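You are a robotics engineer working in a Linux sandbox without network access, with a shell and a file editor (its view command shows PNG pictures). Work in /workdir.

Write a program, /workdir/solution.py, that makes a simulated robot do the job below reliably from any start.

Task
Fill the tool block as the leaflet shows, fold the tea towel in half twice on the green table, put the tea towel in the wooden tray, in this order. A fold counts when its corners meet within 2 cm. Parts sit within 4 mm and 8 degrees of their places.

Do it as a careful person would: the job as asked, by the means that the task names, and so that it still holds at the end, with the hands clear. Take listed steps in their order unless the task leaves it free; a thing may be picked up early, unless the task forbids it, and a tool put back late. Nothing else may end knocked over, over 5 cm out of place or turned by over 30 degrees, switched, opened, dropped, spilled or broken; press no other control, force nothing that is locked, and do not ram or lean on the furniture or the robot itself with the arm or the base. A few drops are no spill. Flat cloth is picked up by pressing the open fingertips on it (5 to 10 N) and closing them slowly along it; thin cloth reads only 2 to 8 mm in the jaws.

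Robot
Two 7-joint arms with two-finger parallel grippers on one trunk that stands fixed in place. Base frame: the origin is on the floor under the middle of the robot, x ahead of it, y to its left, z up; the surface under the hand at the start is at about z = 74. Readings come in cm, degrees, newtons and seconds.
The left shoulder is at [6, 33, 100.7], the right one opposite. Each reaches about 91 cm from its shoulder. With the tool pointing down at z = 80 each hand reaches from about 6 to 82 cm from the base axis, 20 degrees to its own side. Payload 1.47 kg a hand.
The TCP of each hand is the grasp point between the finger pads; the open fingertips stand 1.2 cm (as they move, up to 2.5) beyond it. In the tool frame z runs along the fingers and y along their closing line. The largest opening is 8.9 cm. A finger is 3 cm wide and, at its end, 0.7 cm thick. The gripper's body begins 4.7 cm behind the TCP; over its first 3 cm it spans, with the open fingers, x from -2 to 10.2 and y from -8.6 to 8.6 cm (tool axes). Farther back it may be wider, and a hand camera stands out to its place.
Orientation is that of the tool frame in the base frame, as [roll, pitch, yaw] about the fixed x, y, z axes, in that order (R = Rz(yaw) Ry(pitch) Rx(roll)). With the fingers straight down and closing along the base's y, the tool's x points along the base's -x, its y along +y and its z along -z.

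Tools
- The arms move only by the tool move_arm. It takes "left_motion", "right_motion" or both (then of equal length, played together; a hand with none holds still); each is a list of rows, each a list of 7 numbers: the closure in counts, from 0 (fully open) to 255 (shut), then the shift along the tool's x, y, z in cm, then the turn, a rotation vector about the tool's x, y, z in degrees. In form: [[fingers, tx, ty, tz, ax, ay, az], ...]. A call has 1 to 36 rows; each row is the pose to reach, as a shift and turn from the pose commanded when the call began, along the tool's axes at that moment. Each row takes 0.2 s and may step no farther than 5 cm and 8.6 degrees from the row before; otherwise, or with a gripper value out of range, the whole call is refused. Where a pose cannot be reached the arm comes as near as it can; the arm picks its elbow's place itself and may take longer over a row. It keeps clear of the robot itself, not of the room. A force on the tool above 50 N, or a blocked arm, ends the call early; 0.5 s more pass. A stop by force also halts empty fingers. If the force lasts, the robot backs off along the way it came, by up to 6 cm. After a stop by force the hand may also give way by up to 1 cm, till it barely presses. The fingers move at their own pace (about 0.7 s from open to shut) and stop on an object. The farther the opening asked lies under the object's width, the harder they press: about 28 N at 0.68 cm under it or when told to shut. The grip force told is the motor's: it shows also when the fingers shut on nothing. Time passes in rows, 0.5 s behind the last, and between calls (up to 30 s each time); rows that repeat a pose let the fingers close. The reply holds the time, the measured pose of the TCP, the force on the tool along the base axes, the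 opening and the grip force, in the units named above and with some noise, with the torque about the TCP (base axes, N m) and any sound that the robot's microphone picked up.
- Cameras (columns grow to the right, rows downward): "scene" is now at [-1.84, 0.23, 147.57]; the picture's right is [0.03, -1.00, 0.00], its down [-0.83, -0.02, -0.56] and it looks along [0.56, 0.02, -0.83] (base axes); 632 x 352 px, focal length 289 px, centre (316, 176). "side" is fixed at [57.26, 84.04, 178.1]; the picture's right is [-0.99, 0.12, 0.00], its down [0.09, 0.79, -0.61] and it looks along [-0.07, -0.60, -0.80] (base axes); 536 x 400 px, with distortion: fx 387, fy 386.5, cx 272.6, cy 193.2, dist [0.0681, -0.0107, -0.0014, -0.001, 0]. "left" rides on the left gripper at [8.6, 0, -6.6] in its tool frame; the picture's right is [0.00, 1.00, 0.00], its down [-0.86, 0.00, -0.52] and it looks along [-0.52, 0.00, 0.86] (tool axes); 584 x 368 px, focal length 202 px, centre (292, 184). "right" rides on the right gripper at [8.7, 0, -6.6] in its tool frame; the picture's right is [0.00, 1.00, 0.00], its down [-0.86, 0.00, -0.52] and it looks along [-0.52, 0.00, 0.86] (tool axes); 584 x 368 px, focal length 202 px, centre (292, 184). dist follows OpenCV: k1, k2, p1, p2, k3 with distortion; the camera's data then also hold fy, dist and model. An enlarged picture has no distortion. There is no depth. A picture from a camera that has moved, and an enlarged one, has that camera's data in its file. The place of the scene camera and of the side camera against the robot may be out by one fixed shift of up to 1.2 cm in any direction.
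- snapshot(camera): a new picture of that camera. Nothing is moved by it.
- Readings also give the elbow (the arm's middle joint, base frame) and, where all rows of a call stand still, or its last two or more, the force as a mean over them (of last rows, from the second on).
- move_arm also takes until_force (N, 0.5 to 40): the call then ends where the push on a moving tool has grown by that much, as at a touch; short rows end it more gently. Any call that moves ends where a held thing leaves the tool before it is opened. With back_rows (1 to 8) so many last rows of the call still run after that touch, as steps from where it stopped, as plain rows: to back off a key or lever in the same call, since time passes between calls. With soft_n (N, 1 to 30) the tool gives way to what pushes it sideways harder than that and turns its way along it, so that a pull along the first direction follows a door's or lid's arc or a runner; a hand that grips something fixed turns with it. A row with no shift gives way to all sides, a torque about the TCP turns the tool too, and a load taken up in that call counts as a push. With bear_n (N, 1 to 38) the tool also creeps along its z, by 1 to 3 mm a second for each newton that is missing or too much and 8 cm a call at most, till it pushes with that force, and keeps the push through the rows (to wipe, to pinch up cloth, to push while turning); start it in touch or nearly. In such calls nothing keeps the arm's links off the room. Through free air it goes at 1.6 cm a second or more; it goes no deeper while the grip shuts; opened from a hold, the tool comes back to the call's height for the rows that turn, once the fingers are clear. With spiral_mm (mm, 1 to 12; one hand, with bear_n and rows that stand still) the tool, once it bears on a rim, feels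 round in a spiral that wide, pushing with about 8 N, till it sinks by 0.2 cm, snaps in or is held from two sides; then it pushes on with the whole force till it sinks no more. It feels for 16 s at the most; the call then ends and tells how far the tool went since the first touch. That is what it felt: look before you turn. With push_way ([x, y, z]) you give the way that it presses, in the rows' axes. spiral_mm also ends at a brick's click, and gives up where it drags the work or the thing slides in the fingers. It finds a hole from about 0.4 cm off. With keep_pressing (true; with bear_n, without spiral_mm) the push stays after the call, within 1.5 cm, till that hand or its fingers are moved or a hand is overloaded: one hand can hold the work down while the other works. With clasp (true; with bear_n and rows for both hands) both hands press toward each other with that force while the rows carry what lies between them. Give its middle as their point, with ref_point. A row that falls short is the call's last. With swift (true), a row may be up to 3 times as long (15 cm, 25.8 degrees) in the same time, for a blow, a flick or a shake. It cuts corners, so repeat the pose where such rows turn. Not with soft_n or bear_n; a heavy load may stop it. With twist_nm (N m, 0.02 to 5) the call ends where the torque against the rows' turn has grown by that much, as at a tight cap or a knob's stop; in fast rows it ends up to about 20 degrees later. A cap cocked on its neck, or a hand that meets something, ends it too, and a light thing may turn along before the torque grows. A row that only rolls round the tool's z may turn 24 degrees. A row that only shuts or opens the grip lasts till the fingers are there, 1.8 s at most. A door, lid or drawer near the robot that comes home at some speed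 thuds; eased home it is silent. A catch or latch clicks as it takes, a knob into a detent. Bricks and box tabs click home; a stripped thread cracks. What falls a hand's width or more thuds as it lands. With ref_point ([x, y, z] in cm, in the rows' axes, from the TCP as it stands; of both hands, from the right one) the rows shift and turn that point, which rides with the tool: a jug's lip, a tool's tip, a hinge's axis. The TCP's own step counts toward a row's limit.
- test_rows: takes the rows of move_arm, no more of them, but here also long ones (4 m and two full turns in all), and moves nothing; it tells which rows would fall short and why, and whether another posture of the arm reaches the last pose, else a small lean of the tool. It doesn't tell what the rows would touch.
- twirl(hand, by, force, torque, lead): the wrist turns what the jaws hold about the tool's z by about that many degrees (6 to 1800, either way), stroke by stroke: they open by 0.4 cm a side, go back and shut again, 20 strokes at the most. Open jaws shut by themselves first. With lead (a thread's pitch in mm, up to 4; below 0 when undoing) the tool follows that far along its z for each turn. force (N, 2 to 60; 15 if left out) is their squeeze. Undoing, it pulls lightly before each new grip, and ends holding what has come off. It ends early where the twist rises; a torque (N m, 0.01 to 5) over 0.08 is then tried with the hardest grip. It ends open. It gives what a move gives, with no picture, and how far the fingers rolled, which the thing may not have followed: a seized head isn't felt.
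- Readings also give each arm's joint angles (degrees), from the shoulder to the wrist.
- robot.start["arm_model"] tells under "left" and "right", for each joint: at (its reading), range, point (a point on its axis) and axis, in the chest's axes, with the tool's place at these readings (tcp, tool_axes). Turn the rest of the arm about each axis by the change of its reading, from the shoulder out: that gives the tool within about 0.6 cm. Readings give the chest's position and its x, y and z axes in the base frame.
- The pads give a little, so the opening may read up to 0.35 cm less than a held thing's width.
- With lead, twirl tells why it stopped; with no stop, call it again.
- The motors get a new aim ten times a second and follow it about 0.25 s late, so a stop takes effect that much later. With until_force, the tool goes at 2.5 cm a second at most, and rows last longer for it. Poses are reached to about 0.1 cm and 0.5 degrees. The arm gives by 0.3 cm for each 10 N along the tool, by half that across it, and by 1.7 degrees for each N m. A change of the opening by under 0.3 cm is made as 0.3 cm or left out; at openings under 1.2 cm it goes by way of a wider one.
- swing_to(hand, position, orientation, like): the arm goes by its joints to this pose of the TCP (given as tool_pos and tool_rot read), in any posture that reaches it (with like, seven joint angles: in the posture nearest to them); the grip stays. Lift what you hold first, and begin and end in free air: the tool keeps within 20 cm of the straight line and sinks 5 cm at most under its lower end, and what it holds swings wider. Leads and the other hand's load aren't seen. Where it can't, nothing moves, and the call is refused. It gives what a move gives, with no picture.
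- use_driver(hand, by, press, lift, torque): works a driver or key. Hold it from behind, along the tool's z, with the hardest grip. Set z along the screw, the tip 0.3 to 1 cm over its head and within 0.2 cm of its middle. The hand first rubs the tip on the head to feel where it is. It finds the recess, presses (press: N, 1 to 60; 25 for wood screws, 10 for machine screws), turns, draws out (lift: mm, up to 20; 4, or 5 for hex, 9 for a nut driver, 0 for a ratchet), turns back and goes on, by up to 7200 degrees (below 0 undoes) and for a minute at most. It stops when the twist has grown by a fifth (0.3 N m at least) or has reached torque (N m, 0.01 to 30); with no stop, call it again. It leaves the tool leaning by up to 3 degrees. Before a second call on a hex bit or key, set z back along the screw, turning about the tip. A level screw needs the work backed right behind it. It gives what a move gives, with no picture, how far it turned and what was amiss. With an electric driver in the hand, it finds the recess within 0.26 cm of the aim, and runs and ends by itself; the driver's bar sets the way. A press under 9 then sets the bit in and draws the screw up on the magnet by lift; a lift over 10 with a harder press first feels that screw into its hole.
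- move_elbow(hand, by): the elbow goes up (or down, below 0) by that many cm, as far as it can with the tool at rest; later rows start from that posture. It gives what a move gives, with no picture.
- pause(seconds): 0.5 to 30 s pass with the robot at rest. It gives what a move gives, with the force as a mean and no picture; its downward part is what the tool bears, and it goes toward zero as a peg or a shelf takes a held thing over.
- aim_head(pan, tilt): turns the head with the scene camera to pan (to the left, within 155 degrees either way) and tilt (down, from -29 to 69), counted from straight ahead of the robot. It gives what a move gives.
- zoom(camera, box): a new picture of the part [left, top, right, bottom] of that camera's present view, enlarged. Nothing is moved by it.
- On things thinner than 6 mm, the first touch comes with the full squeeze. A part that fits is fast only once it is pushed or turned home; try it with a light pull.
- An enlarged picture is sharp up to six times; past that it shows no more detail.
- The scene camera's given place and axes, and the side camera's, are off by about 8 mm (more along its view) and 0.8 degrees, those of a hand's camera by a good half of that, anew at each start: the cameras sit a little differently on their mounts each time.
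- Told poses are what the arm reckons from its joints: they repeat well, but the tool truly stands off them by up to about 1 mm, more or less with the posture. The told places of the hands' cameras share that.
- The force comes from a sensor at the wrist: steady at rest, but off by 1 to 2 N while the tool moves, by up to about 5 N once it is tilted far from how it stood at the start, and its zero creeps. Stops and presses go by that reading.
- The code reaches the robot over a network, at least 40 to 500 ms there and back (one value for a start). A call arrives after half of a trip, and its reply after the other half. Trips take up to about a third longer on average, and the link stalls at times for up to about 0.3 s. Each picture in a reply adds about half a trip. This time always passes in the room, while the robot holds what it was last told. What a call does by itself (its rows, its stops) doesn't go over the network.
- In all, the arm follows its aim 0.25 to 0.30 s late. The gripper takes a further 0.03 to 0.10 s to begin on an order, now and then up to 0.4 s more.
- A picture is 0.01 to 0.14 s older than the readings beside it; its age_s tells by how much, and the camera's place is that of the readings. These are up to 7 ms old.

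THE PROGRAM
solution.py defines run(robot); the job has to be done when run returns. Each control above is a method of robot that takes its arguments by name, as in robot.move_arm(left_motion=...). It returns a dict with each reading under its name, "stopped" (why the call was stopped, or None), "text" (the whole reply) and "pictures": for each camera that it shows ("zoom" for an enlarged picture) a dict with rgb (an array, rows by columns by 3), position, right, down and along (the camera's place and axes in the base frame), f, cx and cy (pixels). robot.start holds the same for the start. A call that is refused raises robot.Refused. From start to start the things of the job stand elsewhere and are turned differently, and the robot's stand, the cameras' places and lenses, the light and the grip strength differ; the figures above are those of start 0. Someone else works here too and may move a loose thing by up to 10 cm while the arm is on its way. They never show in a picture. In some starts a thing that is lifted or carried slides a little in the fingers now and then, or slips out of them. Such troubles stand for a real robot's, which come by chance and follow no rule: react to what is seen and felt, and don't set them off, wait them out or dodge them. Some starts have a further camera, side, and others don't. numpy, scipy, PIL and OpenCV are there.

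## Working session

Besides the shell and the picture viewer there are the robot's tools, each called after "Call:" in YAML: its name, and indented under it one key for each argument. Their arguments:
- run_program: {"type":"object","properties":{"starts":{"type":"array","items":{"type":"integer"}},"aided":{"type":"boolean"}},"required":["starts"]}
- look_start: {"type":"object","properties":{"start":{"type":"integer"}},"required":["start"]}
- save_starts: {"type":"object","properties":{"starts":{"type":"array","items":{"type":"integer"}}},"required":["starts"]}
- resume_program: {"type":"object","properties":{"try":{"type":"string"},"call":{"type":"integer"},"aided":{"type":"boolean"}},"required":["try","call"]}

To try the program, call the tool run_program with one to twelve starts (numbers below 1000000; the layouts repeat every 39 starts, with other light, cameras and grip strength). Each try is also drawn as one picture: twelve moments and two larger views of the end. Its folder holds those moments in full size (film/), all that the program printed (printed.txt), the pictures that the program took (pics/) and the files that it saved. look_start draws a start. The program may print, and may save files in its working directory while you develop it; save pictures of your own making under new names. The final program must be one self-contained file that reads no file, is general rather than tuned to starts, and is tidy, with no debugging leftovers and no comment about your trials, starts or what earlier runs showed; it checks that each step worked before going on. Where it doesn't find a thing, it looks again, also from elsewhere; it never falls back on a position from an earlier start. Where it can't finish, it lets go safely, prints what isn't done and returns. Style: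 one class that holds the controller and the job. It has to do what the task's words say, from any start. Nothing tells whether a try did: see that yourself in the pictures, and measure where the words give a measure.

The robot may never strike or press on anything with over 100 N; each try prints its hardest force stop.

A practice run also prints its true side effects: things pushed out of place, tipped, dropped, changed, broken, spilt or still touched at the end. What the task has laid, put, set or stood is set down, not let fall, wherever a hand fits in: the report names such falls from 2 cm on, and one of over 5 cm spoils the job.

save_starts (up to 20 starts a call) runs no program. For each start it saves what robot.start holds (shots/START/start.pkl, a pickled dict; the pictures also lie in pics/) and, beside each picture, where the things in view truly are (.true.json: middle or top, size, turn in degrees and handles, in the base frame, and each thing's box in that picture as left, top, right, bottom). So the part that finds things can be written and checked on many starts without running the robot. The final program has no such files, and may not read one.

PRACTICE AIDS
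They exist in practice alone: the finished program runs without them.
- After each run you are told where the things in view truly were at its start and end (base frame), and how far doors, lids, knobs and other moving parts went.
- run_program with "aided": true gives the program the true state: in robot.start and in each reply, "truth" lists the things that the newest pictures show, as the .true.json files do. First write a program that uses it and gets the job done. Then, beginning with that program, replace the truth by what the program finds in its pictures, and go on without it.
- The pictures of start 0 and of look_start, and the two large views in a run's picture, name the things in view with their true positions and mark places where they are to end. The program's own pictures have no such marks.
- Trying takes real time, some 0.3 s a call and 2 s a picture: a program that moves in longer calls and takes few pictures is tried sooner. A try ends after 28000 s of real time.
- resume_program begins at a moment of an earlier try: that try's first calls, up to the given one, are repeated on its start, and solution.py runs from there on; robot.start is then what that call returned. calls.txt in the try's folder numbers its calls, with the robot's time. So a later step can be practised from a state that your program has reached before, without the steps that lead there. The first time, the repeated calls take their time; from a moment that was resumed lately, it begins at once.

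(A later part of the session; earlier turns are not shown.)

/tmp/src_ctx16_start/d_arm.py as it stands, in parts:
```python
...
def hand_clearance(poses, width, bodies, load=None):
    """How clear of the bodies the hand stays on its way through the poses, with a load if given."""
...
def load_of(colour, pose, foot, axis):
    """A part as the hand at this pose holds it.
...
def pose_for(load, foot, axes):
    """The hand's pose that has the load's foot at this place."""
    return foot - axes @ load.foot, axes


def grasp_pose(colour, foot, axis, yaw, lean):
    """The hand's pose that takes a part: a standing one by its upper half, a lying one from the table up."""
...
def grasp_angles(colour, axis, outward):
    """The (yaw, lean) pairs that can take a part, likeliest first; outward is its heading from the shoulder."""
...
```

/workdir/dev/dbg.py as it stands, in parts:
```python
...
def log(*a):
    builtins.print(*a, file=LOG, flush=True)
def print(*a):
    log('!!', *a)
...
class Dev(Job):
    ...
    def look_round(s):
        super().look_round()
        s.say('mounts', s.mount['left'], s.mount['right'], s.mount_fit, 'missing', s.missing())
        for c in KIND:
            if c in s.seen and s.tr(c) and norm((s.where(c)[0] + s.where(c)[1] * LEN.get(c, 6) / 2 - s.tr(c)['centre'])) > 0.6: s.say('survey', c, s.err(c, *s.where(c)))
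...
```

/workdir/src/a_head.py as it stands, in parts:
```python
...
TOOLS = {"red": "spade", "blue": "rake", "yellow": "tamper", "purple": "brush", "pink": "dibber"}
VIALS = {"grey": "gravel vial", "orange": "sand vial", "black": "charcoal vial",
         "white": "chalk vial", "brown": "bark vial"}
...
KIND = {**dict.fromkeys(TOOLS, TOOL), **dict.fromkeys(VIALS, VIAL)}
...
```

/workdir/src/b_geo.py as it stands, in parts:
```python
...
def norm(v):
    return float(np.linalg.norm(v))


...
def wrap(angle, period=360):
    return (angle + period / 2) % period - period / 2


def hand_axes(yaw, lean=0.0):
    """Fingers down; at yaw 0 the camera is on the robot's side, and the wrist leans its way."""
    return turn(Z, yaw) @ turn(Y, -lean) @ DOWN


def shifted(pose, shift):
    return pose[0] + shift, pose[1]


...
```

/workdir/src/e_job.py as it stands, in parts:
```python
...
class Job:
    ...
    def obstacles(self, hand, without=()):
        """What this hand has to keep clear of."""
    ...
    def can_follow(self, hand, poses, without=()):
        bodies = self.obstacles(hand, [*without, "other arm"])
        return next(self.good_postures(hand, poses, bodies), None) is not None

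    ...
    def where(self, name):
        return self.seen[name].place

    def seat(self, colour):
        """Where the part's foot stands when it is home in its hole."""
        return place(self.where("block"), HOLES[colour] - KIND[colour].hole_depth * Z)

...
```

```bash
cd /workdir && sed -n 150,180p src/d_arm.py && sed -n 425,720p src/e_job.py
```

```text
    """The hand's pose that takes a part: a standing one by its upper half, a lying one from the table up."""
    kind, axes = KIND[colour], hand_axes(yaw, lean)
    width = grip_width(colour, axis @ axes)
    tip = foot + axis * (width / 2 if width == kind.length else kind.grip)
    if axis[2] < 0.7:
        tip[2] = TABLE + kind.gap + 1.6 * abs(np.sin(np.radians(lean)))
    return tip_pose(tip, axes, width)


def hover_pose(colour, grasp):
    """The pose above a grasp from which the part is looked at, high enough to show a vial's cap from above."""
    kind = KIND[colour]
    return shifted(grasp, (kind.hover + (kind is VIAL) * np.clip(8 * grasp[1][2, 2] + 7.5, 0, 2.5)) * Z)


def grasp_angles(colour, axis, outward):
    """The (yaw, lean) pairs that can take a part, likeliest first; outward is its heading from the shoulder."""
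    if axis[2] > 0.7:
        pairs = product((0, -20, 20, -40, 40, -65, 65, -90, 90, -135, 135, 180), (0, 15, 30, 40, 48))
        return [(outward + aside, lean) for aside, lean in sorted(pairs, key=lambda p: abs(p[0]) + 1.5 * p[1])]
    pairs = [(0, -47), (0, -52), (0, -42), (0, -35), (0, 0), (0, -20), (180, 0)]
    if KIND[colour] is VIAL:
        pairs += [(0, 25), (0, 45), (180, 25), (180, 45), *product((90, -90), (0, 25, 45))]
    return [(heading(axis) + aside, lean) for aside, lean in pairs]


def tip_pose(tip, axes, opening=0.0):
    """The hand's pose that has the middle between its fingertips at this place."""
    return tip - axes[:, 2] * fingertip(opening), axes


            self.calibrate(hand)
            self.set_opening(hand, 0.0)
        return self.picture(hand)

    def survey(self, least=0):
        """Looks from one place after another, so many at the least, till what went missing is found."""
        for count in range(len(self.leads) + len(VIEWPOINTS)):
            if count >= least and self.missing() <= self.unfound:
                break
            if count == 6:
                self.failures.update(self.missing())
            hand, *view = self.leads.pop(0) if self.leads else next(self.viewpoints)
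            try:
                pic = self.look_from(hand, *view)
            except self.troubles as trouble:
                print(f"Leaving out a viewpoint: {trouble}.")
                continue
            self.note_furniture(pic, hand)
            self.note_parts(pic)
        self.leads, self.unfound = [], self.missing()

    # ------------------------------------------------------------------------- planning for parts

    def ways_to_hole(self, load):
        """Ways to seat the load: the hand's poses above the hole, at home, drawn back and off."""
        if not load.can_stand:
            return
        kind, row = KIND[load.colour], wrap(self.where("block")[2] - 90, 180)
        bodies = self.obstacles("left", [load.colour, "other arm"])
        for aside in (0, 180) if load.colour in FLAT_HEADS else (0, -10, 10, -20, 20, 180):
            home = pose_for(load, self.seat(load.colour), hand_axes(row + aside, load.lean))
            way = [shifted(home, (kind.hole_depth + 4.5) * Z), home, shifted(home, -6 * home[1][:, 2])]
            if (hand_clearance(way[:2], load.width, bodies) > 0.05
                    and hand_clearance(way[1:], load.width + kind.release, bodies) > -0.1):
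                yield way + [(way[-1][0] - 4 * X + 3 * Z, hand_axes(row + aside, min(load.lean, 10)))]

    def free_spots(self, origin, bodies):
        """Roomy spots on the table within the left hand's easy reach, those near the origin first."""
        spots = np.c_[GRID[::8, ::8].reshape(-1, 2), np.full(GRID[::8, ::8].size // 2, TABLE)]
        reach = np.linalg.norm((spots - self.arms["left"].points[0])[:, :2], axis=1)
        way = np.linalg.norm((spots - origin)[:, :2], axis=1)
        room = np.min([distance_to(body, spots + 2 * Z) for body in bodies], axis=0)
        good = self.open_table(spots, 3.5) & (room > 3.5) & (way > 4)
        good &= (reach > 28) & (reach < 69) & (spots[:, 1] > -10)
        return spots[good][np.argsort((way - 4 * np.minimum(room, 7))[good])][:60:3]

    def ways_aside(self, hand, load, origin):
        """Ways to set the load down where it is taken more easily; a vial upright, if this grasp allows it."""
        def upright(next_load):
            return [[]] if next_load.can_stand else []

        kind, bodies = KIND[load.colour], self.obstacles(hand, [load.colour, "other arm"])[1:]
        for spot in self.free_spots(origin, bodies):
            if kind is VIAL and load.can_stand:
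                outward = heading(spot - self.arms[hand].points[0])
                choices = [(spot, Z, [hand_axes(outward + aside, load.lean) for aside in (0, -30, 30, -70, 70)])]
            else:
                turns = [turn(Z, yaw) for yaw in ((90,) if kind is TOOL else (90, 180, -120))]
                choices = [(spot + kind.radius * Z - 0.4 * kind.length * t @ X, t @ X, [t @ load.level]) for t in turns]
            for foot, axis, turns in choices:
                onward = upright if kind is VIAL and not load.can_stand else self.ways_to_hole
                if (not self.open_table([foot, foot + kind.length * axis], 1.5).all()
                        or next(self.takings("left", load.colour, foot, axis, onward), None) is None):
                    continue
                for axes in turns:
                    home = pose_for(load, foot, axes)
                    way = [shifted(home, 3 * Z), home, shifted(home, kind.hover * Z)]
                    if hand_clearance(way, load.width + 1.5, bodies) > 0.6:
                        yield way

    def takings(self, hand, colour, foot, axis, ways):
        """Grasps of a part, roomiest first, each with the poses that go on through one of ways(load)."""
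        bodies, shoulder = self.obstacles(hand, [colour, "other arm"])[1:], self.arms[hand].points[0]
        grasps, onward = [], {}
        for yaw, lean in grasp_angles(colour, axis, heading(foot - shoulder)):
            pose = grasp_pose(colour, foot, axis, yaw, lean)
            if norm(pose[0] - 24.7 * pose[1][:, 2] - shoulder) < 72:
                grasps.append((yaw, lean, pose, load_of(colour, pose, foot, axis)))
        for spare, needed in ((1.9, 0.7), (1.3, 0.3), (0.8, 0.0)):
            for yaw, lean, pose, load in grasps:
                hover, hold = hover_pose(colour, pose), (lean, *load.axis.round(1))
                if onward.get(hold) == [] or hand_clearance([hover, pose], load.width + spare, bodies) < needed:
                    continue
                if hold not in onward:
                    onward[hold] = list(islice(ways(load), 3))
                for way in onward[hold]:
                    yield Record(hand=hand, colour=colour, yaw=yaw, lean=lean, opening=load.width + spare, load=load,
                                 poses=[hover, pose, shifted(pose, LIFT * Z)], way=way)

    def plan(self, colour, aside=False):
        """A way to take the part and seat it, or else to set it aside; after failures, another one."""
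        foot, axis = self.where(colour)
        hands = sorted(HANDS, key=lambda hand: norm(foot - self.arms[hand].points[0]) - 12 * (hand == "left"))
        skip = 3 * (self.failures[colour] // 3 % 3)
        for hand in hands if aside else ["left"]:
            if self.unreached[hand, colour] > 1:
                continue
            bodies = self.obstacles(hand, [colour, "other arm"])
            ways = partial(self.ways_aside, hand, origin=foot) if aside else self.ways_to_hole
            for plan in islice(self.takings(hand, colour, foot, axis, ways), skip, 60):
                if not self.can_follow(hand, plan.poses + plan.way, [colour]):
                    continue
                for route in islice(free_routes(plan.poses[-1], plan.way[0], plan.load.width, bodies, plan.load), 2):
                    if self.can_follow(hand, plan.poses + route + plan.way, [colour]):
                        plan.poses, plan.aside = plan.poses + route + plan.way, aside
                        return plan
        return None

    def next_plan(self):
        """The plan for the next part, or for one that stands in its way."""
        known = [colour for colour in self.loose_parts() if colour not in self.missing()]
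        due = [colour for colour in known if colour in TOOLS or self.seated >= TOOLS.keys()]
        due.sort(key=lambda colour: (self.failures[colour] // 2, norm(self.where(colour)[0] - self.seat("yellow"))))
        near = [colour for colour in known if colour not in due
                and any(norm(self.where(colour)[0] - self.where(other)[0]) < 12 for other in due)]
        for aside, colours in ((False, due), (True, due + near)):
            for colour in colours:
                plan = self.plan(colour, aside)
                if plan:
                    return plan
        self.unreached.clear()
        for colour in due:
            self.failures[colour] += 1
            self.lose(colour, self.where(colour)[0])
        raise RuntimeError("no part that is due can be taken" if due else "no part that is due is in sight")

    # -------------------------------------------------------------------------- filling the block

    def make_room(self, hand, poses):
        """Parks the other hand if it is anywhere near these poses."""
        other = self.pose(OTHER[hand])[0]
        if min(norm((pose[0] - other)[:2]) for pose in dense([self.pose(hand), *poses], 5, 180)) < 42:
            self.park(OTHER[hand])

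    def rise(self, hand):
        """Lifts a hand that is down at the table straight up."""
        if self.pose(hand)[0][2] < TABLE + 5:
            self.move(hand, [shifted(self.pose(hand), 4 * Z)], 1.0, until_force=8)

    def pick(self, plan):
        """Takes the part and lifts it; where it turns out to lie otherwise, it leaves it for a new plan."""
        hand, colour, kind = plan.hand, plan.colour, KIND[plan.colour]
        planned_axis = self.where(colour)[1]
        self.make_room(hand, plan.poses)
        self.rise(hand)
        self.set_opening(hand, min(plan.opening, self.opening[hand]))
        self.unreached[hand, colour] += 1
        self.travel(hand, plan.poses[0], plan.poses[1:])
        del self.unreached[hand, colour]
        self.set_opening(hand, plan.opening)
        if not self.note_parts(self.picture(hand), colour):
            if colour in self.seen:
                self.lose(colour, plan.poses[1][0])
            raise RuntimeError(f"the {NAMES[colour]} isn't where it was seen")
        foot, axis = self.where(colour)
        yaw = plan.yaw + (wrap(heading(axis) - heading(planned_axis)) if axis[2] < 0.7 else 0)
        grasp = grasp_pose(colour, foot, axis, yaw, plan.lean)
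        hover = hover_pose(colour, grasp)
        if (norm(grasp[0] - plan.poses[1][0]) > 1.5 or axis @ planned_axis < 0.99
                or hand_clearance([hover, grasp], plan.opening, self.obstacles(hand, [colour])[1:]) < 0):
            return
        self.go(hand, [hover])
        self.go(hand, [shifted(grasp, 0.6 * Z * (kind is TOOL))], 0.5, until_force=4)
        if kind is TOOL:
            self.move(hand, [shifted(grasp, -0.9 * Z)], 0.15, until_force=4)
            self.move(hand, [shifted(self.pose(hand), kind.gap * Z)])
        self.set_opening(hand, plan.load.width + 0.4)
        self.set_opening(hand, 0.0)
        if abs(self.width(hand) - plan.load.width) > 0.35:
            self.set_opening(hand, plan.opening)
            self.lose(colour, foot)
            raise RuntimeError(f"the fingers didn't close on the {NAMES[colour]}")
        del self.seen[colour]
        self.load[hand] = Record(**vars(load_of(colour, self.pose(hand), foot, axis)),
                                 gripped=self.width(hand), hangs=False, aside=plan.aside, tries=0)
        self.go(hand, [shifted(self.pose(hand), LIFT * Z)], 1.0)
        self.measure_load(self.picture(hand), hand)

    def measure_load(self, pic, hand):
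        """Looks whether the part sits in the fingers as it was taken, and notes where it has slid to."""
        (position, axes), load = self.pose(hand), self.load[hand]
        foot, axis = position + axes @ load.foot, axes @ load.axis
        clouds = [part_points(colour, self.seat(colour), Z) for colour in self.seated]
        pic = covered(pic, [c[(c - pic.origin) @ pic.axes[2] < (foot - pic.origin) @ pic.axes[2]] for c in clouds], 0.4)
        near, _, near_share = fit_part(pic, load.colour, foot, axis, axes, (0.15, 0.05, 0.15, 0.01), (0.15, 0.08))
        far, _, far_share = max((fit_part(pic, load.colour, foot - slide * axis, axis, axes, (0.4, 0.1, 0.5, 0.01))
                                 for slide in (0, 0.7, 1.3)), key=lambda fit: fit[2])
        if far_share > max(0.48, near_share + 0.2):
            load.foot = load.foot + (far - foot) @ axes
        elif near_share > 0.28 and norm(near - foot) < 0.35:
            load.foot = load.foot + (near - foot) @ axes * (0.8 if load.colour in TOOLS else 0.4)

    def watch_block(self, hand):
        before = self.where("block")
        self.note_block(self.picture(hand), hand)
        if np.ptp([place(pose, box_corners(BLOCK_SIZE)) for pose in (before, self.where("block"))], axis=0).max() > 1.2:
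            raise RuntimeError("the block has been moved")

    def insert(self, hand, way):
        """Carries the load over its hole, aims it by sight, sets it in and lets go."""
        load = self.load[hand]
        colour, kind = load.colour, KIND[load.colour]
        aside = heading(way[1][1] @ Y) - 90 - self.where("block")[2]
        self.make_room(hand, way)
        self.travel(hand, way[0], way[1:], partial(self.watch_block, hand))
        self.offered.add(colour)
        for look in range(4):
            pic = self.picture(hand)
            if not look:
                self.measure_load(pic, hand)
            if not self.note_block(pic, hand) and not look and self.failures[colour] < 4:
                self.lose("block", self.where("block")[:3])
                self.back_off(hand)
                raise RuntimeError("the block isn't in sight")
            home = pose_for(load, self.seat(colour), hand_axes(self.where("block")[2] + aside, load.lean))
            above = shifted(home, (kind.hole_depth + 0.7) * Z)
            miss = above[0] - self.pose(hand)[0]
            if norm(miss[:2]) > 2:
                return
            if self.move(hand, [shifted(above, max(-miss[2], 0) * Z), above], 1.0, until_force=5) or norm(miss) < 0.25:
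                break
        if not self.set_in(hand, home):
            load.tries += 1
            self.move(hand, [shifted(above, 3 * Z)], 0.5, until_force=15)
            raise RuntimeError(f"the {NAMES[colour]} didn't go into its hole")
        self.let_go(hand, load.width + kind.release)
        self.seated.add(colour)
        self.move(hand, [shifted(self.pose(hand), -6 * home[1][:, 2])], 1.5)

    def set_in(self, hand, home):
        """Lowers the load into its hole, feeling round for it on the rim; tells whether it got to the floor."""
        def height():
            return self.pose(hand)[0][2] - home[0][2]

        rim = KIND[self.load[hand].colour].hole_depth
        push = {"bear_n": 8, "push_way": (-Z @ self.pose(hand)[1]).tolist()}
        for _ in range(3):
            if not self.move(hand, [shifted(self.pose(hand), -(height() + 0.7) * Z)], 0.3, until_force=5):
                return False
            if height() < 0.6:
                return True
            before = height()
            self.send({hand: [self.pose(hand)] * 8}, **push)
            if height() > rim - 0.35:
                self.send({hand: [self.pose(hand)] * 3}, spiral_mm=6, **push)
            if height() > before - 0.15:
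                break
        return height() < 0.9

    def let_go(self, hand, opening):
        self.load[hand] = None
        self.set_opening(hand, opening)

    def set_aside(self, hand, way):
        self.make_room(hand, way)
        self.travel(hand, way[0], way[1:])
        self.measure_load(self.picture(hand), hand)
        self.set_down(hand, 4.5)

    def set_down(self, hand, depth):
        """Lowers the load till it touches, by so much at most, lets go and lifts the hand."""
        load = self.load[hand]
        self.move(hand, [shifted(self.pose(hand), -depth * Z)], 0.3, until_force=4)
        position, axes = self.pose(hand)
        self.let_go(hand, load.width + 1.5)
        self.remember(load.colour, (position + axes @ load.foot, axes @ load.axis), 40, True)
        self.go(hand, [shifted((position, axes), KIND[load.colour].hover * Z)], 1.5)

    def deliver(self, hand):
        """Seats the load; where that can't be done from this grasp, sets it down for another."""
        def feasible(ways):
            return next((way for way in islice(ways, 12) if self.can_follow(hand, way)), None)

        load, (position, axes) = self.load[hand], self.pose(hand)
        foot = position + axes @ load.foot
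        if load.hangs and foot[2] < TABLE + 3:
            self.set_down(hand, 3.5)
            return
        way = None if load.aside or load.hangs or load.tries > 1 else feasible(self.ways_to_hole(load))
        if way:
            self.insert(hand, way)
            return
        way = feasible(self.ways_aside(hand, load, foot))
        if way is None:
            load.tries = 0
            raise RuntimeError(f"there is no free spot for the {NAMES[load.colour]}")
        self.set_aside(hand, way)

    def block_is_full(self):
        """Looks over the block; a part that doesn't show in its hole but on the table is due again."""
        x, y, yaw = self.where("block")[:3]
        pic = self.look_from("left", x - 4, y, 27, wrap(yaw - 90, 180))
        self.note_block(pic, "left")
        doubtful = {colour for colour in KIND if not shows_part(pic, colour, self.seat(colour), Z)}
        self.seated -= doubtful
        self.note_parts(pic)
```

```bash
cd /workdir && ls runs | tail -14 && ls runs/115_start31300 && cat runs/115_start31300/printed.txt && grep -n "FLAT_HEADS\|^TOOLS\|^VIALS\|^PARTS" src/*.py
```

```text
114_start31250
114_start31256
115_start31279
115_start31280
115_start31284
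115_start31285
115_start31287
115_start31290
115_start31291
115_start31294
115_start31296
115_start31297
115_start31299
115_start31300
calls.txt
film
film.png
pics
printed.txt
solution.py
The job is done.
src/a_head.py:31:TOOLS = {"red": "spade", "blue": "rake", "yellow": "tamper", "purple": "brush", "pink": "dibber"}
src/a_head.py:32:VIALS = {"grey": "gravel vial", "orange": "sand vial", "black": "charcoal vial",
src/a_head.py:36:FLAT_HEADS = ("red", "blue", "purple")
src/b_geo.py:92:        head = (1.2, 0.35) if colour in FLAT_HEADS else (0.7, None)
src/e_job.py:454:        for aside in (0, 180) if load.colour in FLAT_HEADS else (0, -10, 10, -20, 20, 180):
```

```bash
cd /workdir && wc -l runs/115_start31300/calls.txt && head -c 2500 runs/115_start31300/calls.txt && ls runs/115_start31300/pics | head -20 && sed -n 20,60p src/a_head.py && grep -n "def load_of" -A22 src/d_arm.py && grep -n "def pose_for" -A10 src/d_arm.py
```

```text
320 runs/115_start31300/calls.txt
1 0.9 s move_arm
2 1.1 s zoom
3 2.2 s move_arm
4 2.4 s zoom
5 6.6 s move_arm
6 9.2 s move_arm
7 9.3 s snapshot
8 12.3 s move_arm
9 14.4 s move_arm
10 14.6 s snapshot
11 18.9 s move_arm
12 19.0 s snapshot
13 23.8 s move_arm
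14 26.4 s move_arm
15 26.5 s snapshot
16 30.7 s move_arm
17 32.6 s move_arm
18 35.4 s swing_to
19 38.0 s move_arm
20 39.3 s move_arm
21 39.5 s snapshot
22 41.3 s move_arm
23 44.2 s move_arm
24 46.5 s move_arm
25 47.8 s move_arm
26 48.9 s move_arm
27 50.0 s move_arm
28 51.7 s move_arm
29 51.9 s snapshot
30 54.8 s move_arm
31 54.9 s snapshot
32 60.0 s move_arm
33 60.1 s snapshot
34 63.5 s move_arm
35 63.7 s snapshot
36 65.2 s move_arm
37 69.0 s move_arm
38 70.1 s move_arm
39 72.0 s move_arm
40 77.6 s move_arm
41 78.9 s move_arm
42 79.0 s snapshot
43 81.0 s move_arm
44 83.9 s move_arm
45 86.4 s move_arm
46 87.8 s move_arm
47 88.9 s move_arm
48 90.0 s move_arm
49 91.7 s move_arm
50 91.9 s snapshot
51 94.8 s move_arm
52 95.0 s snapshot
53 99.5 s move_arm
54 99.7 s snapshot
55 103.2 s move_arm
56 103.4 s snapshot
57 104.9 s move_arm
58 108.7 s move_arm
59 109.8 s move_arm
60 111.9 s move_arm
61 117.8 s move_arm
62 118.0 s snapshot
63 120.1 s move_arm
64 123.0 s move_arm
65 125.4 s move_arm
66 126.7 s move_arm
67 127.8 s move_arm
68 128.9 s move_arm
69 130.6 s move_arm
70 130.8 s snapshot
71 134.4 s move_arm
72 134.5 s snapshot
73 138.6 s move_arm
74 138.8 s snapshot
75 142.5 s move_arm
76 142.7 s snapshot
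77 144.3 s move_arm
78 148.2 s move_arm
79 149.3 s move_arm
80 151.4 s move_arm
81 157.2 s move_arm
82 158.0 s move_arm
83 158.2 s snapshot
84 160.3 s move_arm
85 163.2 s move_arm
86 165.6 s move_arm
87 166.9 s move_arm
88 168.0 s move_arm
89 169.1 s move_arm
90 170.8 s move_arm
91 171.0 s snapshot
92 174.4 s move_arm
93 174.6 s snapshot
94 178.3 s move_arm
95 178.5 s snapshot
96 181.9 s move_arm
97 182.1 s snapshot
98 183.6 s move_arm
99 187.3 s move_arm
100 188.4 s move_arm
101 190.3 s move_arm
102 196.2 s move_arm
103 197.3 s move_arm
104 197.4 s snapshot
105 199.6 s move_arm
106 202.5 s move_arm
107 204.7 s move_arm
108 206.1 s move_arm
109 207.2 s move_arm
110 208.3 s move_arm
111 210.1 s move_arm
112 210.2 s snapshot
113 214.3 s move_arm
114 214.4 s snapshot
115 217.5 s move_arm
116 217.7 s snapshot
117 221.2 s move_arm
118 221.4 s snapshot
119 222.8 s move_arm
120 226.7 s move_arm
121 227.8 s move_arm
122 229.9 s move_arm
123 233.0 s move_arm
124 234.1 s move_arm
125 234.3 s snapshot
126 236.2 s move_arm
127 239.7 s move_arm
128 240.8 000_left.json
000_left.png
000_right.json
000_right.png
000_scene.json
000_scene.png
000_side.json
000_side.png
002_zoom.json
002_zoom.png
004_zoom.json
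004_zoom.png
008_left.json
008_left.png
012_right.json
012_right.png
015_left.json
015_left.png
019_right.json
019_right.png
HANDS = ("left", "right")
OTHER = {"left": "right", "right": "left"}
FULL_OPENING = 8.9
LIFT = 2.5
LINK_RADIUS = 7.0
STRETCHED = np.radians(36)
TABLE = 74.0
TABLE_SIZE = (78.0, 118.0)

# The leaflet: each part goes into the hole with the ring of its own colour. First the tools,
# handle down and flat heads in line with the row, then the vials, cap up.
TOOLS = {"red": "spade", "blue": "rake", "yellow": "tamper", "purple": "brush", "pink": "dibber"}
VIALS = {"grey": "gravel vial", "orange": "sand vial", "black": "charcoal vial",
         "white": "chalk vial", "brown": "bark vial"}
NAMES = {**TOOLS, **VIALS}
PALE = {"grey", "white"}
FLAT_HEADS = ("red", "blue", "purple")
TOOL = Record(radius=0.75, outline=0.77, length=15.2, handle=8.4, hole_depth=3.2, ring=1.385, row=2.65,
              grip=5.8, gap=0.13, slide=3.5, hover=5.0, release=1.3)
VIAL = Record(radius=1.5, length=6.0, filling=1.33, cap_radius=1.37, cap=1.2, hole_depth=1.6, ring=2.09, row=-1.75,
              grip=3.4, gap=0.45, slide=1.9, hover=5.5, release=0.55)
KIND = {**dict.fromkeys(TOOLS, TOOL), **dict.fromkeys(VIALS, VIAL)}
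BLOCK_SIZE = np.array([24.0, 9.2, 4.0])
HOLES = {colour: np.array([4.7 * (i % 5 - 2), kind.row, BLOCK_SIZE[2]])
         for i, (colour, kind) in enumerate(KIND.items())}
LEAFLET_SIZE = np.array([19.3, 42.0, 26.5])
TRAY_SIZE = np.array([26.0, 20.0, 2.8])
TRAY_FLOOR = 0.5
TRAY_WALL = 0.8
TRAY_GRIP = np.array([0, 9.6, 1.7])
TOWEL_SIZE = np.array([40.3, 28.1])
FOLDED_SIZES = np.array([TOWEL_SIZE, (40.3, 14.4), (20.3, 14.6)])

# Cloth is pinched by an edge. The inner fingertip pins it, so far in (bite), while the outer one
# comes along the table and turns the edge up. For each number of folds: the bite, and how high
# the inner fingertip then stands on the layers.
PINCHES = (Record(bite=4.0, step=0.12), Record(bite=4.0, step=0.21), Record(bite=2.3, step=0.42))
PINCH_PRESS = 7
INSET = 6.0
RELEASE = 4.2
BERTH = 28.5
130:def load_of(colour, pose, foot, axis):
131-    """A part as the hand at this pose holds it.
132-
133-    Its foot and axis are in the hand's frame. At lean the hand holds it upright, which is of use
134-    only if it can_stand; with the axes level the hand holds it as it lay, pointing along x.
135-    """
136-    width = grip_width(colour, axis @ pose[1])
137-    endwise = width == KIND[colour].length
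138-    own = unit(axis @ pose[1] * (Y if endwise else X + Z))
139-    lean = float(np.degrees(np.arctan2(-own[0], -own[2])))
140-    return Record(colour=colour, width=width, axis=own, foot=(foot - pose[0]) @ pose[1] * (X + Z) - own * Y * width / 2,
141-                  lean=lean, can_stand=not endwise and -25 < lean < 60, level=turn(Z, -heading(axis)) @ pose[1])
142-
143-
144-def pose_for(load, foot, axes):
145-    """The hand's pose that has the load's foot at this place."""
146-    return foot - axes @ load.foot, axes
147-
148-
149-def grasp_pose(colour, foot, axis, yaw, lean):
150-    """The hand's pose that takes a part: a standing one by its upper half, a lying one from the table up."""
151-    kind, axes = KIND[colour], hand_axes(yaw, lean)
152-    width = grip_width(colour, axis @ axes)
144:def pose_for(load, foot, axes):
145-    """The hand's pose that has the load's foot at this place."""
146-    return foot - axes @ load.foot, axes
147-
148-
149-def grasp_pose(colour, foot, axis, yaw, lean):
150-    """The hand's pose that takes a part: a standing one by its upper half, a lying one from the table up."""
151-    kind, axes = KIND[colour], hand_axes(yaw, lean)
152-    width = grip_width(colour, axis @ axes)
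153-    tip = foot + axis * (width / 2 if width == kind.length else kind.grip)
154-    if axis[2] < 0.7:
```

```bash
cd /workdir && python - <<'E'
import glob,json,numpy as np
for d in sorted(glob.glob('runs/115_start*')):
    rows=[]
    for f in sorted(glob.glob(d+'/pics/*_left.json')):
        j=json.load(open(f))
        rows.append((f.split('/')[-1][:3],np.array(j['position']),np.degrees(np.arctan2(j['right'][1],j['right'][0]))))
    # pictures above a hole come in pairs at the same xy
    out=[]
    for a,b in zip(rows,rows[1:]):
        if np.linalg.norm((a[1]-b[1])[:2])<0.6 and 1.5<(a[1]-b[1])[2]<5: out.append(round(b[2]))
    print(d[-5:],out)
E
```

```text
31279 [179, 90, 167, 90, 171, 90, -180, 90, 173, 90, 157, 90, 62, 90, 59, 90, 60, 90, 54, 90]
31280 [177, 103, -179, 103, 180, 103, 179, 103, -176, 102, 63, 103, 58, -77, 82, 65, 103, 57, 66, 103, 66, 103]
31284 [-178, 81, 180, 82, -180, 82, 179, 82, -180, 82, 82, 58, 82, 61, 82, 48, 82, 51, 82]
31285 [-174, 94, -174, 93, 173, 93, 179, 94, -171, 93, 82, 93, 78, 93, 72, 94, 73, 94, 62, 94]
31287 [177, 105, 176, 106, 178, 106, -177, 106, -178, 106, 72, 106, 66, 106, 63, 106, 57, 106, 57]
31290 [-170, 91, -177, 91, 174, 91, 176, 91, 180, 91, 44, 91, 63, 91, 65, 91, 55, 91, 48, 91]
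31291 [-172, 85, -179, 85, -174, 85, -180, 85, 179, 85, 70, 85, 65, 85, 60, 86, 58, 85, 49, 85]
31294 [173, 87, 180, 86, 177, 86, 178, 86, 176, 86, 139, 86, 73, 87, 60, 86, 55, 87, 73, 86]
31296 [178, 80, 179, 80, -176, 80, 178, 80, -174, 80, 59, 81, 69, 81, 60, 81, 56, 80, 104, 81]
31297 [171, 77, 177, 77, 178, 77, 176, 77, 173, 76, 63, 77, 58, 77, 50, 77, 45, -103, 127, 58, 77]
31299 [-176, 95, 178, 95, -177, 95, 180, 95, -179, 95, 68, 95, 24, 95, 59, 95, 63, 95, 53, 95]
31300 [-173, 70, -176, 80, -180, 80, 176, 80, -177, 80, 64, 80, 59, 80, 60, 80, 35, 80, 51, 79]
```

```bash
cd /workdir && cat dev/dbg.py | head -70; cat dev/build.py; cat dev/ed.py; grep -n "def obstacles" -A32 src/e_job.py; grep -n "def can_follow" -A22 src/*.py; grep -n "def hand_clearance" -A22 src/*.py
```

```text
# ---- development wrapper: logs to log.txt, compares with the truth in aided runs
import time, traceback, pickle, builtins
np.set_printoptions(precision=2, suppress=True, linewidth=220)
LOG = open('log.txt', 'w')
def log(*a):
    builtins.print(*a, file=LOG, flush=True)
def print(*a):
    log('!!', *a)
LEN = dict(red=15.2, blue=14.2, yellow=14.2, purple=14.8, pink=15.0)
TNAME = {c: ('little ' + n if c in TOOLS else n) for c, n in NAMES.items()}
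class Spy:
    def __init__(s, robot):
        s.r, s.start, s.Refused, s.n, s.T, s.t, s.npic, s.recs = robot, robot.start, robot.Refused, 0, {}, 0, 0, []
        s.take(robot.start)
    def take(s, r):
        for t in r.get('truth') or []:
            k = t['name'] + ('_top' if 'top' in t else '')
            o = s.T.get(k)
            if o and 'centre' in t and 'shirt' not in k and 'towel' not in k and norm(np.subtract(t['centre'], o['centre'])) > 1.5 and k not in s.busy:
                log(f'   [{s.n}] truth moved', k, o['centre'], '->', t['centre'], t.get('yaw'), t.get('tilt'))
            s.T[k] = t
    busy = ()
    def __getattr__(s, name):
        def call(**kw):
            s.n += 1
            r = getattr(s.r, name)(**kw)
            s.t = r.get('time_s', s.t); s.take(r)
            if r.get('pictures'): s.npic += 1
            if r.get('stopped') and 'as much as was asked' not in r['stopped']: log(f'   [{s.n}] stopped:', r['stopped'][:160])
            i = r['text'].lower().find('sound')
            if i >= 0: log(f'   [{s.n}]', r['text'][i:i + 100].replace('\n', ' '))
            return r
        return call
class Dev(Job):
    def say(s, *a): log(f'[{s.robot.n} p{s.robot.npic} t{s.robot.t:.0f}]', *a)
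    def tr(s, colour): return s.robot.T.get(TNAME[colour])
    def err(s, colour, foot, axis):
        t = s.tr(colour)
        if not t: return ''
        return f"err {foot + axis * LEN.get(colour, 6) / 2 - t['centre']} yaw {t['yaw']} tilt {t['tilt']}"
    inhand = {}
    def send(s, paths, **o):
        r = super().send(paths, **o)
        if 'spiral_mm' in o: s.say(' SPIRAL', s.reading['text'][:200].replace('\n', ' '))
        elif 'push_way' in o: s.say(' PUSH', s.pose('left')[0] - paths['left'][0][0])
        for h, L in s.load.items():
            t = L and s.tr(L.colour)
            if t:
                p, R = s.pose(h); c = (t['centre'] - p) @ R; o = s.inhand.get(h)
                if o and o[0] is L and norm(c - o[1]) > 0.25:
                    s.say(' SLID', L.colour, 'hand', c - o[1], 'base', R @ (c - o[1]), 'tilt', t['tilt'], f'exp {np.degrees(np.arccos((R @ L.axis)[2])):.0f}', 'w', s.width(h), 'h', f'{p[2] - TABLE:.0f}')
                    o = None
                if not o or o[0] is not L: s.inhand[h] = (L, c)
        return r
    def picture(s, hand, raw=None):
        raw = raw or s.robot.snapshot(camera=hand)['pictures'][hand]
        s.robot.recs.append(dict(n=s.robot.n, hand=hand, raw={**raw, 'rgb': cv2.imencode('.png', raw['rgb'])[1]}, reading={k: v for k, v in s.reading.items() if k not in ('pictures', 'text', 'truth', 'arm_model')},
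                                 truth=dict(s.robot.T), mount=s.mount[hand], load=pickle.dumps(s.load), seen=pickle.dumps(s.seen), seated=set(s.seated)))
        return super().picture(hand, raw)
    def look_round(s):
        super().look_round()
        s.say('mounts', s.mount['left'], s.mount['right'], s.mount_fit, 'missing', s.missing())
        for c in KIND:
            if c in s.seen and s.tr(c) and norm((s.where(c)[0] + s.where(c)[1] * LEN.get(c, 6) / 2 - s.tr(c)['centre'])) > 0.6: s.say('survey', c, s.err(c, *s.where(c)))
    def pick(s, plan):
        s.robot.busy = ()
        s.say('pick', plan.colour, plan.hand, 'aside' * plan.aside, f'yaw {plan.yaw:.0f} lean {plan.lean} open {plan.opening:.1f}')
        super().pick(plan)
    def note_parts(s, pic, expected=None, **k):
        m = s.missing(); r = super().note_parts(pic, expected, **k)
import sys,glob,os
os.chdir('/workdir')
def source(): return ''.join(open(f).read() for f in sorted(glob.glob('src/*.py')))
if __name__=='__main__':
    s=source()
    for extra in sys.argv[1:]: s+='\n\n'+(open(extra).read() if extra.endswith('.py') else extra)
    open('solution.py','w').write(s); compile(s,'solution.py','exec'); print(len(s.splitlines()),'lines')
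def sub(f, a, b):
    s=open(f).read(); assert s.count(a)==1,(f,s.count(a),a[:60]); open(f,'w').write(s.replace(a,b))
def between(f, a, b, new):
    s=open(f).read(); i=s.index(a); j=s.index(b,i); open(f,'w').write(s[:i]+new+s[j:])
A,B,C,D,E,G,M='src/a_head.py','src/b_geo.py','src/c_find.py','src/d_arm.py','src/e_job.py','dev/dbg.py','dev/mock.py'
108:    def obstacles(self, hand, without=()):
109-        """What this hand has to keep clear of."""
110-        bodies = [solid((60, 0, TABLE - 20), np.eye(3), (200, 200, 20), -0.3)]
111-        if "near edge" in self.seen:
112-            bodies.append(solid((self.where("near edge") + TABLE_SIZE[0] + 20, 0, 120), np.eye(3), (20, 200, 80)))
113-        if "right edge" in self.seen:
114-            bodies.append(solid((60, self.where("right edge") - 20, 120), np.eye(3), (200, 20, 80), 1.0))
115-        for name, size, margin in (("block", BLOCK_SIZE, 0.0), ("tray", TRAY_SIZE, 1.0)):
116-            if name in self.seen and name not in without:
117-                pose = self.where(name)
118-                bodies.append(solid(place(pose, Z * size[2] / 2), turn(Z, pose[2]), size / 2, margin))
119-        if "leaflet" in self.seen:
120-            pose, (depth, width, height) = self.where("leaflet"), LEAFLET_SIZE
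121-            for side in (-1, 1):
122-                axes = turn(Z, pose[2]) @ turn(Y, -side * np.degrees(np.arctan2(depth / 2, height)))
123-                half = (0.1, width / 2 + 0.7, np.hypot(depth / 2, height) / 2)
124-                bodies.append(solid(place(pose, (side * depth / 4, 0, height / 2)), axes, half, 0.7))
125-        for colour in KIND.keys() - set(without):
126-            if colour in self.seated:
127-                bodies += part_solids(colour, self.seat(colour), turn(Z, self.where("block")[2]))
128-            elif colour in self.seen:
129-                foot, axis = self.where(colour)
130-                bodies += part_solids(colour, foot, frame_along(axis), 0.1)
131-        if "other arm" in without:
132-            return bodies
133-        other = OTHER[hand]
134-        position, axes = self.pose(other)
135-        bodies.append(solid(position + axes @ (3, 0, -8), axes, (8, 8.6, 10.5), 2.0))
136-        links = link_points(self.arms[other], self.joints(other))[0]
137-        return bodies + [solid(point, np.eye(3), (0, 0, 0), LINK_RADIUS + 2) for point in links[2:]]
138-
139-    def path_is_safe(self, hand, path, bodies):
140-        """Whether the arm's links stay clear along a joint path, or at least come little nearer."""
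src/e_job.py:156:    def can_follow(self, hand, poses, without=()):
src/e_job.py-157-        bodies = self.obstacles(hand, [*without, "other arm"])
src/e_job.py-158-        return next(self.good_postures(hand, poses, bodies), None) is not None
src/e_job.py-159-
src/e_job.py-160-    def route_to(self, hand, goal, then, bodies):
src/e_job.py-161-        """A clear route to the goal that lets the arm go on through then, and the ease of it all."""
src/e_job.py-162-        start = self.pose(hand)
src/e_job.py-163-        for route in islice(free_routes(start, goal, self.width(hand), bodies, self.load[hand]), 6):
src/e_job.py-164-            for path in follow(self.arms[hand], self.joints(hand), [start, *route]):
src/e_job.py-165-                for onward in follow(self.arms[hand], path[-1:], [goal, *then]):
src/e_job.py-166-                    if self.path_is_safe(hand, np.vstack([path, onward]), bodies):
src/e_job.py-167-                        return route, ease(self.arms[hand], onward)
src/e_job.py-168-        return None, -np.inf
src/e_job.py-169-
src/e_job.py-170-    def travel(self, hand, goal, then=(), watch=None):
src/e_job.py-171-        """Takes the hand to the goal through free air, in a posture that can go on through then.
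src/e_job.py-172-
src/e_job.py-173-        watch is called while the hand is still well short of the goal.
src/e_job.py-174-        """
src/e_job.py-175-        bodies = self.obstacles(hand)
src/e_job.py-176-        route, merit = self.route_to(hand, goal, then, bodies)
src/e_job.py-177-        if route and merit < 45 and not self.load[hand]:
src/e_job.py-178-            best = max((ease(self.arms[hand], path) for path in postures(self.arms[hand], [goal, *then])), default=0)
src/d_arm.py:105:def hand_clearance(poses, width, bodies, load=None):
src/d_arm.py-106-    """How clear of the bodies the hand stays on its way through the poses, with a load if given."""
src/d_arm.py-107-    pieces = hand_pieces(round(width, 1))
src/d_arm.py-108-    groups = [np.vstack([pieces[k] for k in group])
src/d_arm.py-109-              for group in ((0, 1, 2, 6, 7, 8), (3, 4, 5, 9, 10, 11), (12, 13), (14, 15, 16))]
src/d_arm.py-110-    if load is not None:
src/d_arm.py-111-        groups.append(part_points(load.colour, load.foot, load.axis))
src/d_arm.py-112-    positions, axes = map(np.array, zip(*dense(poses, 1.0, 4)))
src/d_arm.py-113-    least = 3.0
src/d_arm.py-114-    for points in groups:
src/d_arm.py-115-        least = clearance(positions[:, None] + points @ axes.transpose(0, 2, 1), bodies, least)
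src/d_arm.py-116-    return least
src/d_arm.py-117-
src/d_arm.py-118-
src/d_arm.py-119-def part_points(colour, foot, axis):
src/d_arm.py-120-    kind = KIND[colour]
src/d_arm.py-121-    rim = arc_outline(foot, frame_along(axis), kind.radius, np.arange(0, 360, 45))[0]
src/d_arm.py-122-    return np.vstack([rim + s * axis for s in np.linspace(0, kind.length, 12)])
src/d_arm.py-123-
src/d_arm.py-124-
src/d_arm.py-125-def grip_width(colour, own_axis):
src/d_arm.py-126-    """How wide a part is between the fingers, given its axis in the hand's frame."""
src/d_arm.py-127-    return KIND[colour].length if abs(own_axis[1]) > 0.7 else 2 * KIND[colour].radius
```

View /workdir/runs/115_start31300/film.png

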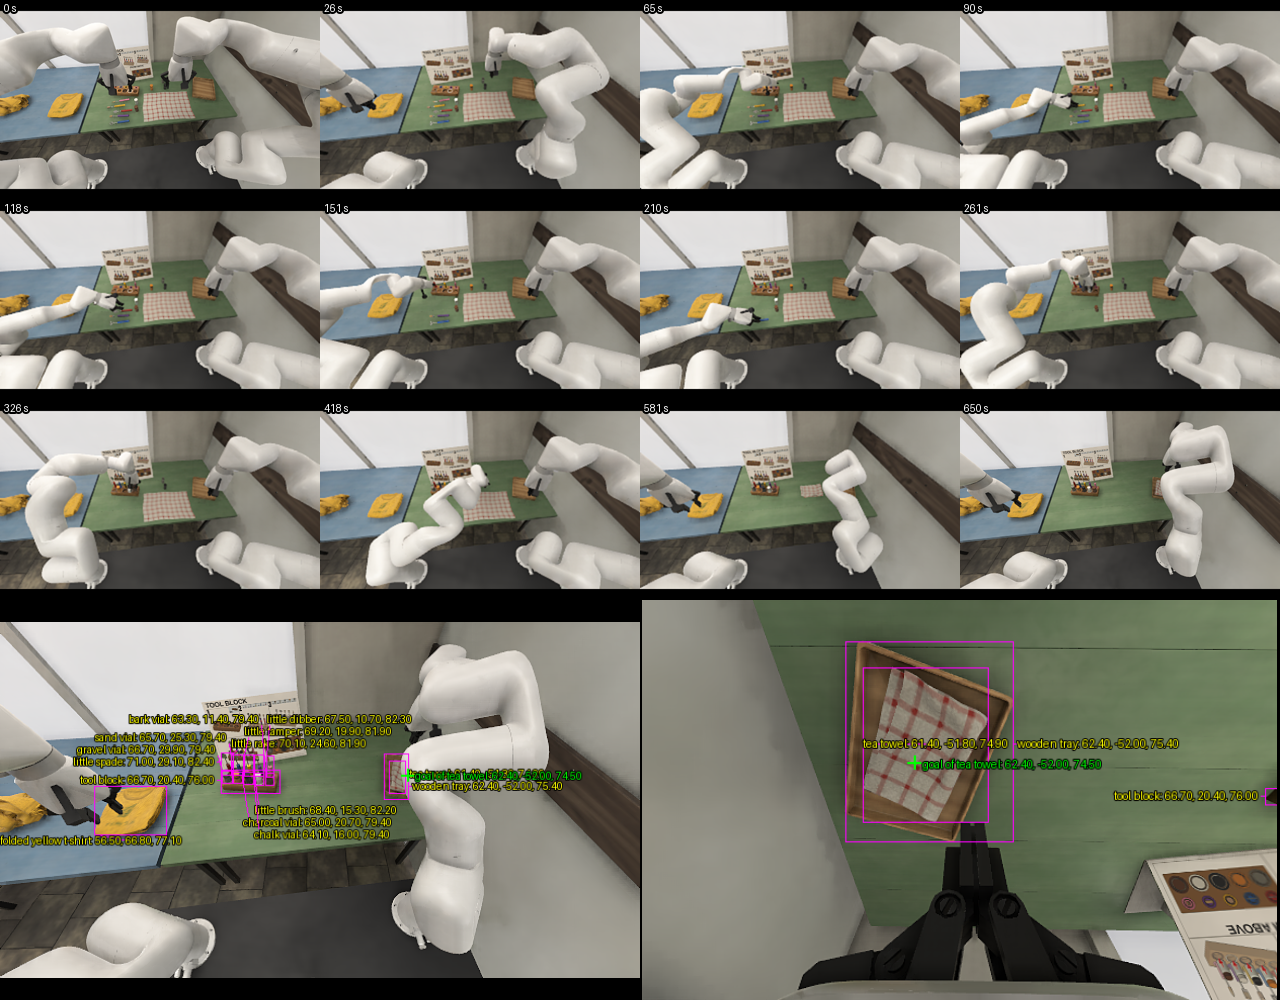

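```bash
cd /workdir && sed -n 70,140p dev/dbg.py; sed -n 138,158p src/e_job.py; cat src/z_tail.py; sed -n 985,1060p src/e_job.py
```

```text
        m = s.missing(); r = super().note_parts(pic, expected, **k)
        if r: s.robot.busy = (TNAME[expected],); s.say(' hover', s.err(expected, *s.where(expected)))
        for c in (m - s.missing()) & KIND.keys():
            if s.failures[c]: s.say(' refound', c, *(['in hole'] if c in s.seated else [*s.where(c), s.err(c, *s.where(c))]))
        return r
    def measure_load(s, pic, hand):
        L = s.load[hand]; f = L.foot
        super().measure_load(pic, hand)
        p, R = s.pose(hand)
        s.say(' load', L.foot - f, s.err(L.colour, p + R @ L.foot, R @ L.axis))
    def note_block(s, pic, hand):
        r = super().note_block(pic, hand); t = s.robot.T.get('tool block')
        if s.load[hand] and (not r or not t or norm((s.where('block')[:2] - t['centre'][:2])) > 0.12): s.say(' block', r, s.where('block') - [*t['centre'][:2], t['yaw'], 0] if t else s.where('block'))
        return r
    def let_go(s, hand, opening):
        L = s.load[hand]; p, R = s.pose(hand)
        if L: s.say(' let go at', p + R @ L.foot - (s.seat(L.colour) if not L.aside else 0))
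        super().let_go(hand, opening)
    def insert(s, hand, way):
        c = s.load[hand].colour; super().insert(hand, way); t = s.robot.T.get('tool block')
        if c in s.seated: s.say(' seated', s.err(c, s.seat(c), Z), f"dyaw {wrap(s.tr(c)['yaw'] - t['yaw'], 180):.0f}" if t and c in TOOLS else '')
    def look_from(s, *a):
        if s.seated or s.failures: s.say(' look', a[0], np.array(a[1:]).round(), s.missing())
        return super().look_from(*a)
    def swing(s, hand, pose, posture):
        super().swing(hand, pose, posture); s.say(' swing', hand, np.degrees(s.joints(hand)[0] - posture).round())
    def tc(s): return np.array(s.robot.T['tea towel']['own_corners']) if 'tea towel' in s.robot.T else None
    def look_at_towel(s):
        c = super().look_at_towel(); t = s.tc(); n = folds_of(c, 9)
        msg = f'towel folds {n} sides {np.linalg.norm(c - np.roll(c, -1, axis=0), axis=1).round(1)}'
        if t is not None:
            if n == 0: msg += f' err {(c - t)[:, :2].ravel().round(1)}'
            elif n == 1: msg += f' err {(c - t)[[0, 3], :2].ravel().round(1)} miss {t[1] - t[0]} {t[2] - t[3]}'
            W = s.robot.T['wooden tray_top']
            if n == 2:
                d = t[0] - s.robot.T['tea towel']['centre']; F = turn(Z, heading(d) + 126)
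                msg += f' miss {(t[1] - t[0]) @ F} {(t[2] - t[0]) @ F} {(t[3] - t[0]) @ F} MAX {max(norm(a - b) for a in t for b in t):.2f}'
            if n == 2: msg += f" top {s.robot.T['tea towel'].get('top_z', 0) - TABLE:.1f} tray err {wrap(s.where('tray') - [*W['top'][:2], W['yaw'] + 90], 180).round(1)} off {((s.robot.T['tea towel']['centre'] - np.array(W['top'])) @ turn(Z, W['yaw'] + 90))[:2].round(1)}"
        s.say(msg); return c
    def pinch(s, edges, *a):
        try: super().pinch(edges, *a)
        finally: s.say(' pinch', [], [s.width(h) for h in edges])
    def draw(s, ways, step=1.5):
        t = s.tc(); super().draw(ways, step)
        if len(ways) == 1: s.say(' held', s.width('right'))
        if t is not None and len(ways) == 2 and len(ways['right']) == 1: s.say(' drawn', (s.tc() - t)[[0, 3], :2].ravel(), f"{s.pose('right')[0][0] - s.p0:.1f}", 'T', [s.reading[h + '_ft_force'][1] for h in HANDS])
    def move_tray(s, c): s.robot.busy = ('wooden tray',); s.say(' tray', c.round(1)); super().move_tray(c)
    def draw_aside(s, c, f): s.say(' aside', f, round(s.lack_of_room(c, f), 1)); super().draw_aside(c, f)
    def fold_lengthwise(s, c): s.p0 = c[1][0] - 4.6; super().fold_lengthwise(c)
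def run(robot):
    job = Dev(Spy(robot)); t0 = time.time()
    try:
        MAIN(job)
    except Exception:
        log(traceback.format_exc())
    job.say('END', f'real {time.time() - t0:.0f}', 'cpu', round(time.process_time()))
    pickle.dump(job.robot.recs, open('recs.pkl', 'wb'))
def MAIN(job): job.run()

    def path_is_safe(self, hand, path, bodies):
        """Whether the arm's links stay clear along a joint path, or at least come little nearer."""
        links = link_points(self.arms[hand], path)
        needed = min(LINK_RADIUS, clearance(links[:1], bodies, LINK_RADIUS) - 0.3)
        return clearance(links, bodies, LINK_RADIUS) >= needed

    def good_postures(self, hand, poses, bodies):
        """Joint angles at the first pose from which the arm can follow the others, best first."""
        arm = self.arms[hand]

        def merit(path):
            return ease(arm, path) - 2 * abs(path[0] - self.joints(hand)).max()

        for path in sorted(postures(arm, poses), key=merit, reverse=True):
            if clearance(link_points(arm, path), bodies, LINK_RADIUS + 1) > LINK_RADIUS + 0.7:
                yield path[0]

    def can_follow(self, hand, poses, without=()):
        bodies = self.obstacles(hand, [*without, "other arm"])
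        return next(self.good_postures(hand, poses, bodies), None) is not None


def run(robot):
    Job(robot).run()
                print(f"Trying again: {trouble}.")
                self.failures["towel"] += 1
                low = [hand for hand in HANDS if self.pose(hand)[0][2] < TABLE + 10]
                if low:
                    self.release_cloth(low)
        raise RuntimeError("the tea towel isn't folded and in the tray")

    # ------------------------------------------------------------------------------- the whole job

    def look_round(self):
        scene = self.robot.start["pictures"]["scene"]
        self.note_edges(develop(scene, np.array(scene["position"]), np.zeros(6)), 6)
        for hand in HANDS:
            self.calibrate(hand)
        pictures = {hand: self.picture(hand, self.robot.start["pictures"][hand]) for hand in HANDS}
        for hand, pic in pictures.items():
            self.note_furniture(pic, hand)
        for pic in pictures.values():
            self.note_parts(pic)
        self.survey(4)

    def put_loads_down(self):
        """Sets down what the hands still hold, on a free spot if there is a way to one."""
        for hand in HANDS:
            try:
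                if self.load[hand]:
                    self.load[hand].aside = True
                    self.deliver(hand)
            except self.troubles as trouble:
                print(f"Setting it down where it is: {trouble}.")
                if self.load[hand]:
                    self.set_down(hand, self.pose(hand)[0][2] - TABLE)

    def run(self):
        steps = [("looking over the table", self.look_round), ("filling the tool block", self.fill_block),
                 ("folding the tea towel and laying it in the tray", self.put_towel_away)]
        try:
            while steps:
                steps[0][1]()
                steps.pop(0)
            print("The job is done.")
        except self.troubles as trouble:
            print(f"Giving up: {trouble}. Not done: {'; '.join(name for name, _ in steps)}.")
            try:
                self.put_loads_down()
                for hand in HANDS:
                    self.park(hand)
            except self.troubles as last:
                print(f"The hands stay where they are: {last}.")
```

```bash
cd /workdir && cat > /tmp/why.py <<'E'
def MAIN(job):
    job.look_round()
    for colour in TOOLS:
        foot, axis = job.where(colour)
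        for yaw, lean in grasp_angles(colour, axis, 0)[:3]:
            pose = grasp_pose(colour, foot, axis, yaw, lean); load = load_of(colour, pose, foot, axis)
            kind, row = KIND[colour], wrap(job.where("block")[2] - 90, 180)
            bodies = job.obstacles("left", [colour, "other arm"])
            out = []
            for aside in (0, -3, -5, -7, -10, 5, 180):
                home = pose_for(load, job.seat(colour), hand_axes(row + aside, load.lean))
                way = [shifted(home, (kind.hole_depth + 4.5) * Z), home, shifted(home, -6 * home[1][:, 2])]
                c = [hand_clearance(way[1:], load.width + kind.release, [b]) for b in bodies]
                out.append(f"{aside}: {hand_clearance(way[:2], load.width, bodies):.2f} {min(c):.2f} b{np.argmin(c)} {job.can_follow('left', way, [colour])}")
            log(colour, lean, round(load.lean), out)
    log([c for c in KIND], [(c, job.where(c)[0]) for c in VIALS], job.where('block'), job.where('leaflet'))
E
python dev/build.py dev/dbg.py /tmp/why.py
```

```text
2300 lines
```

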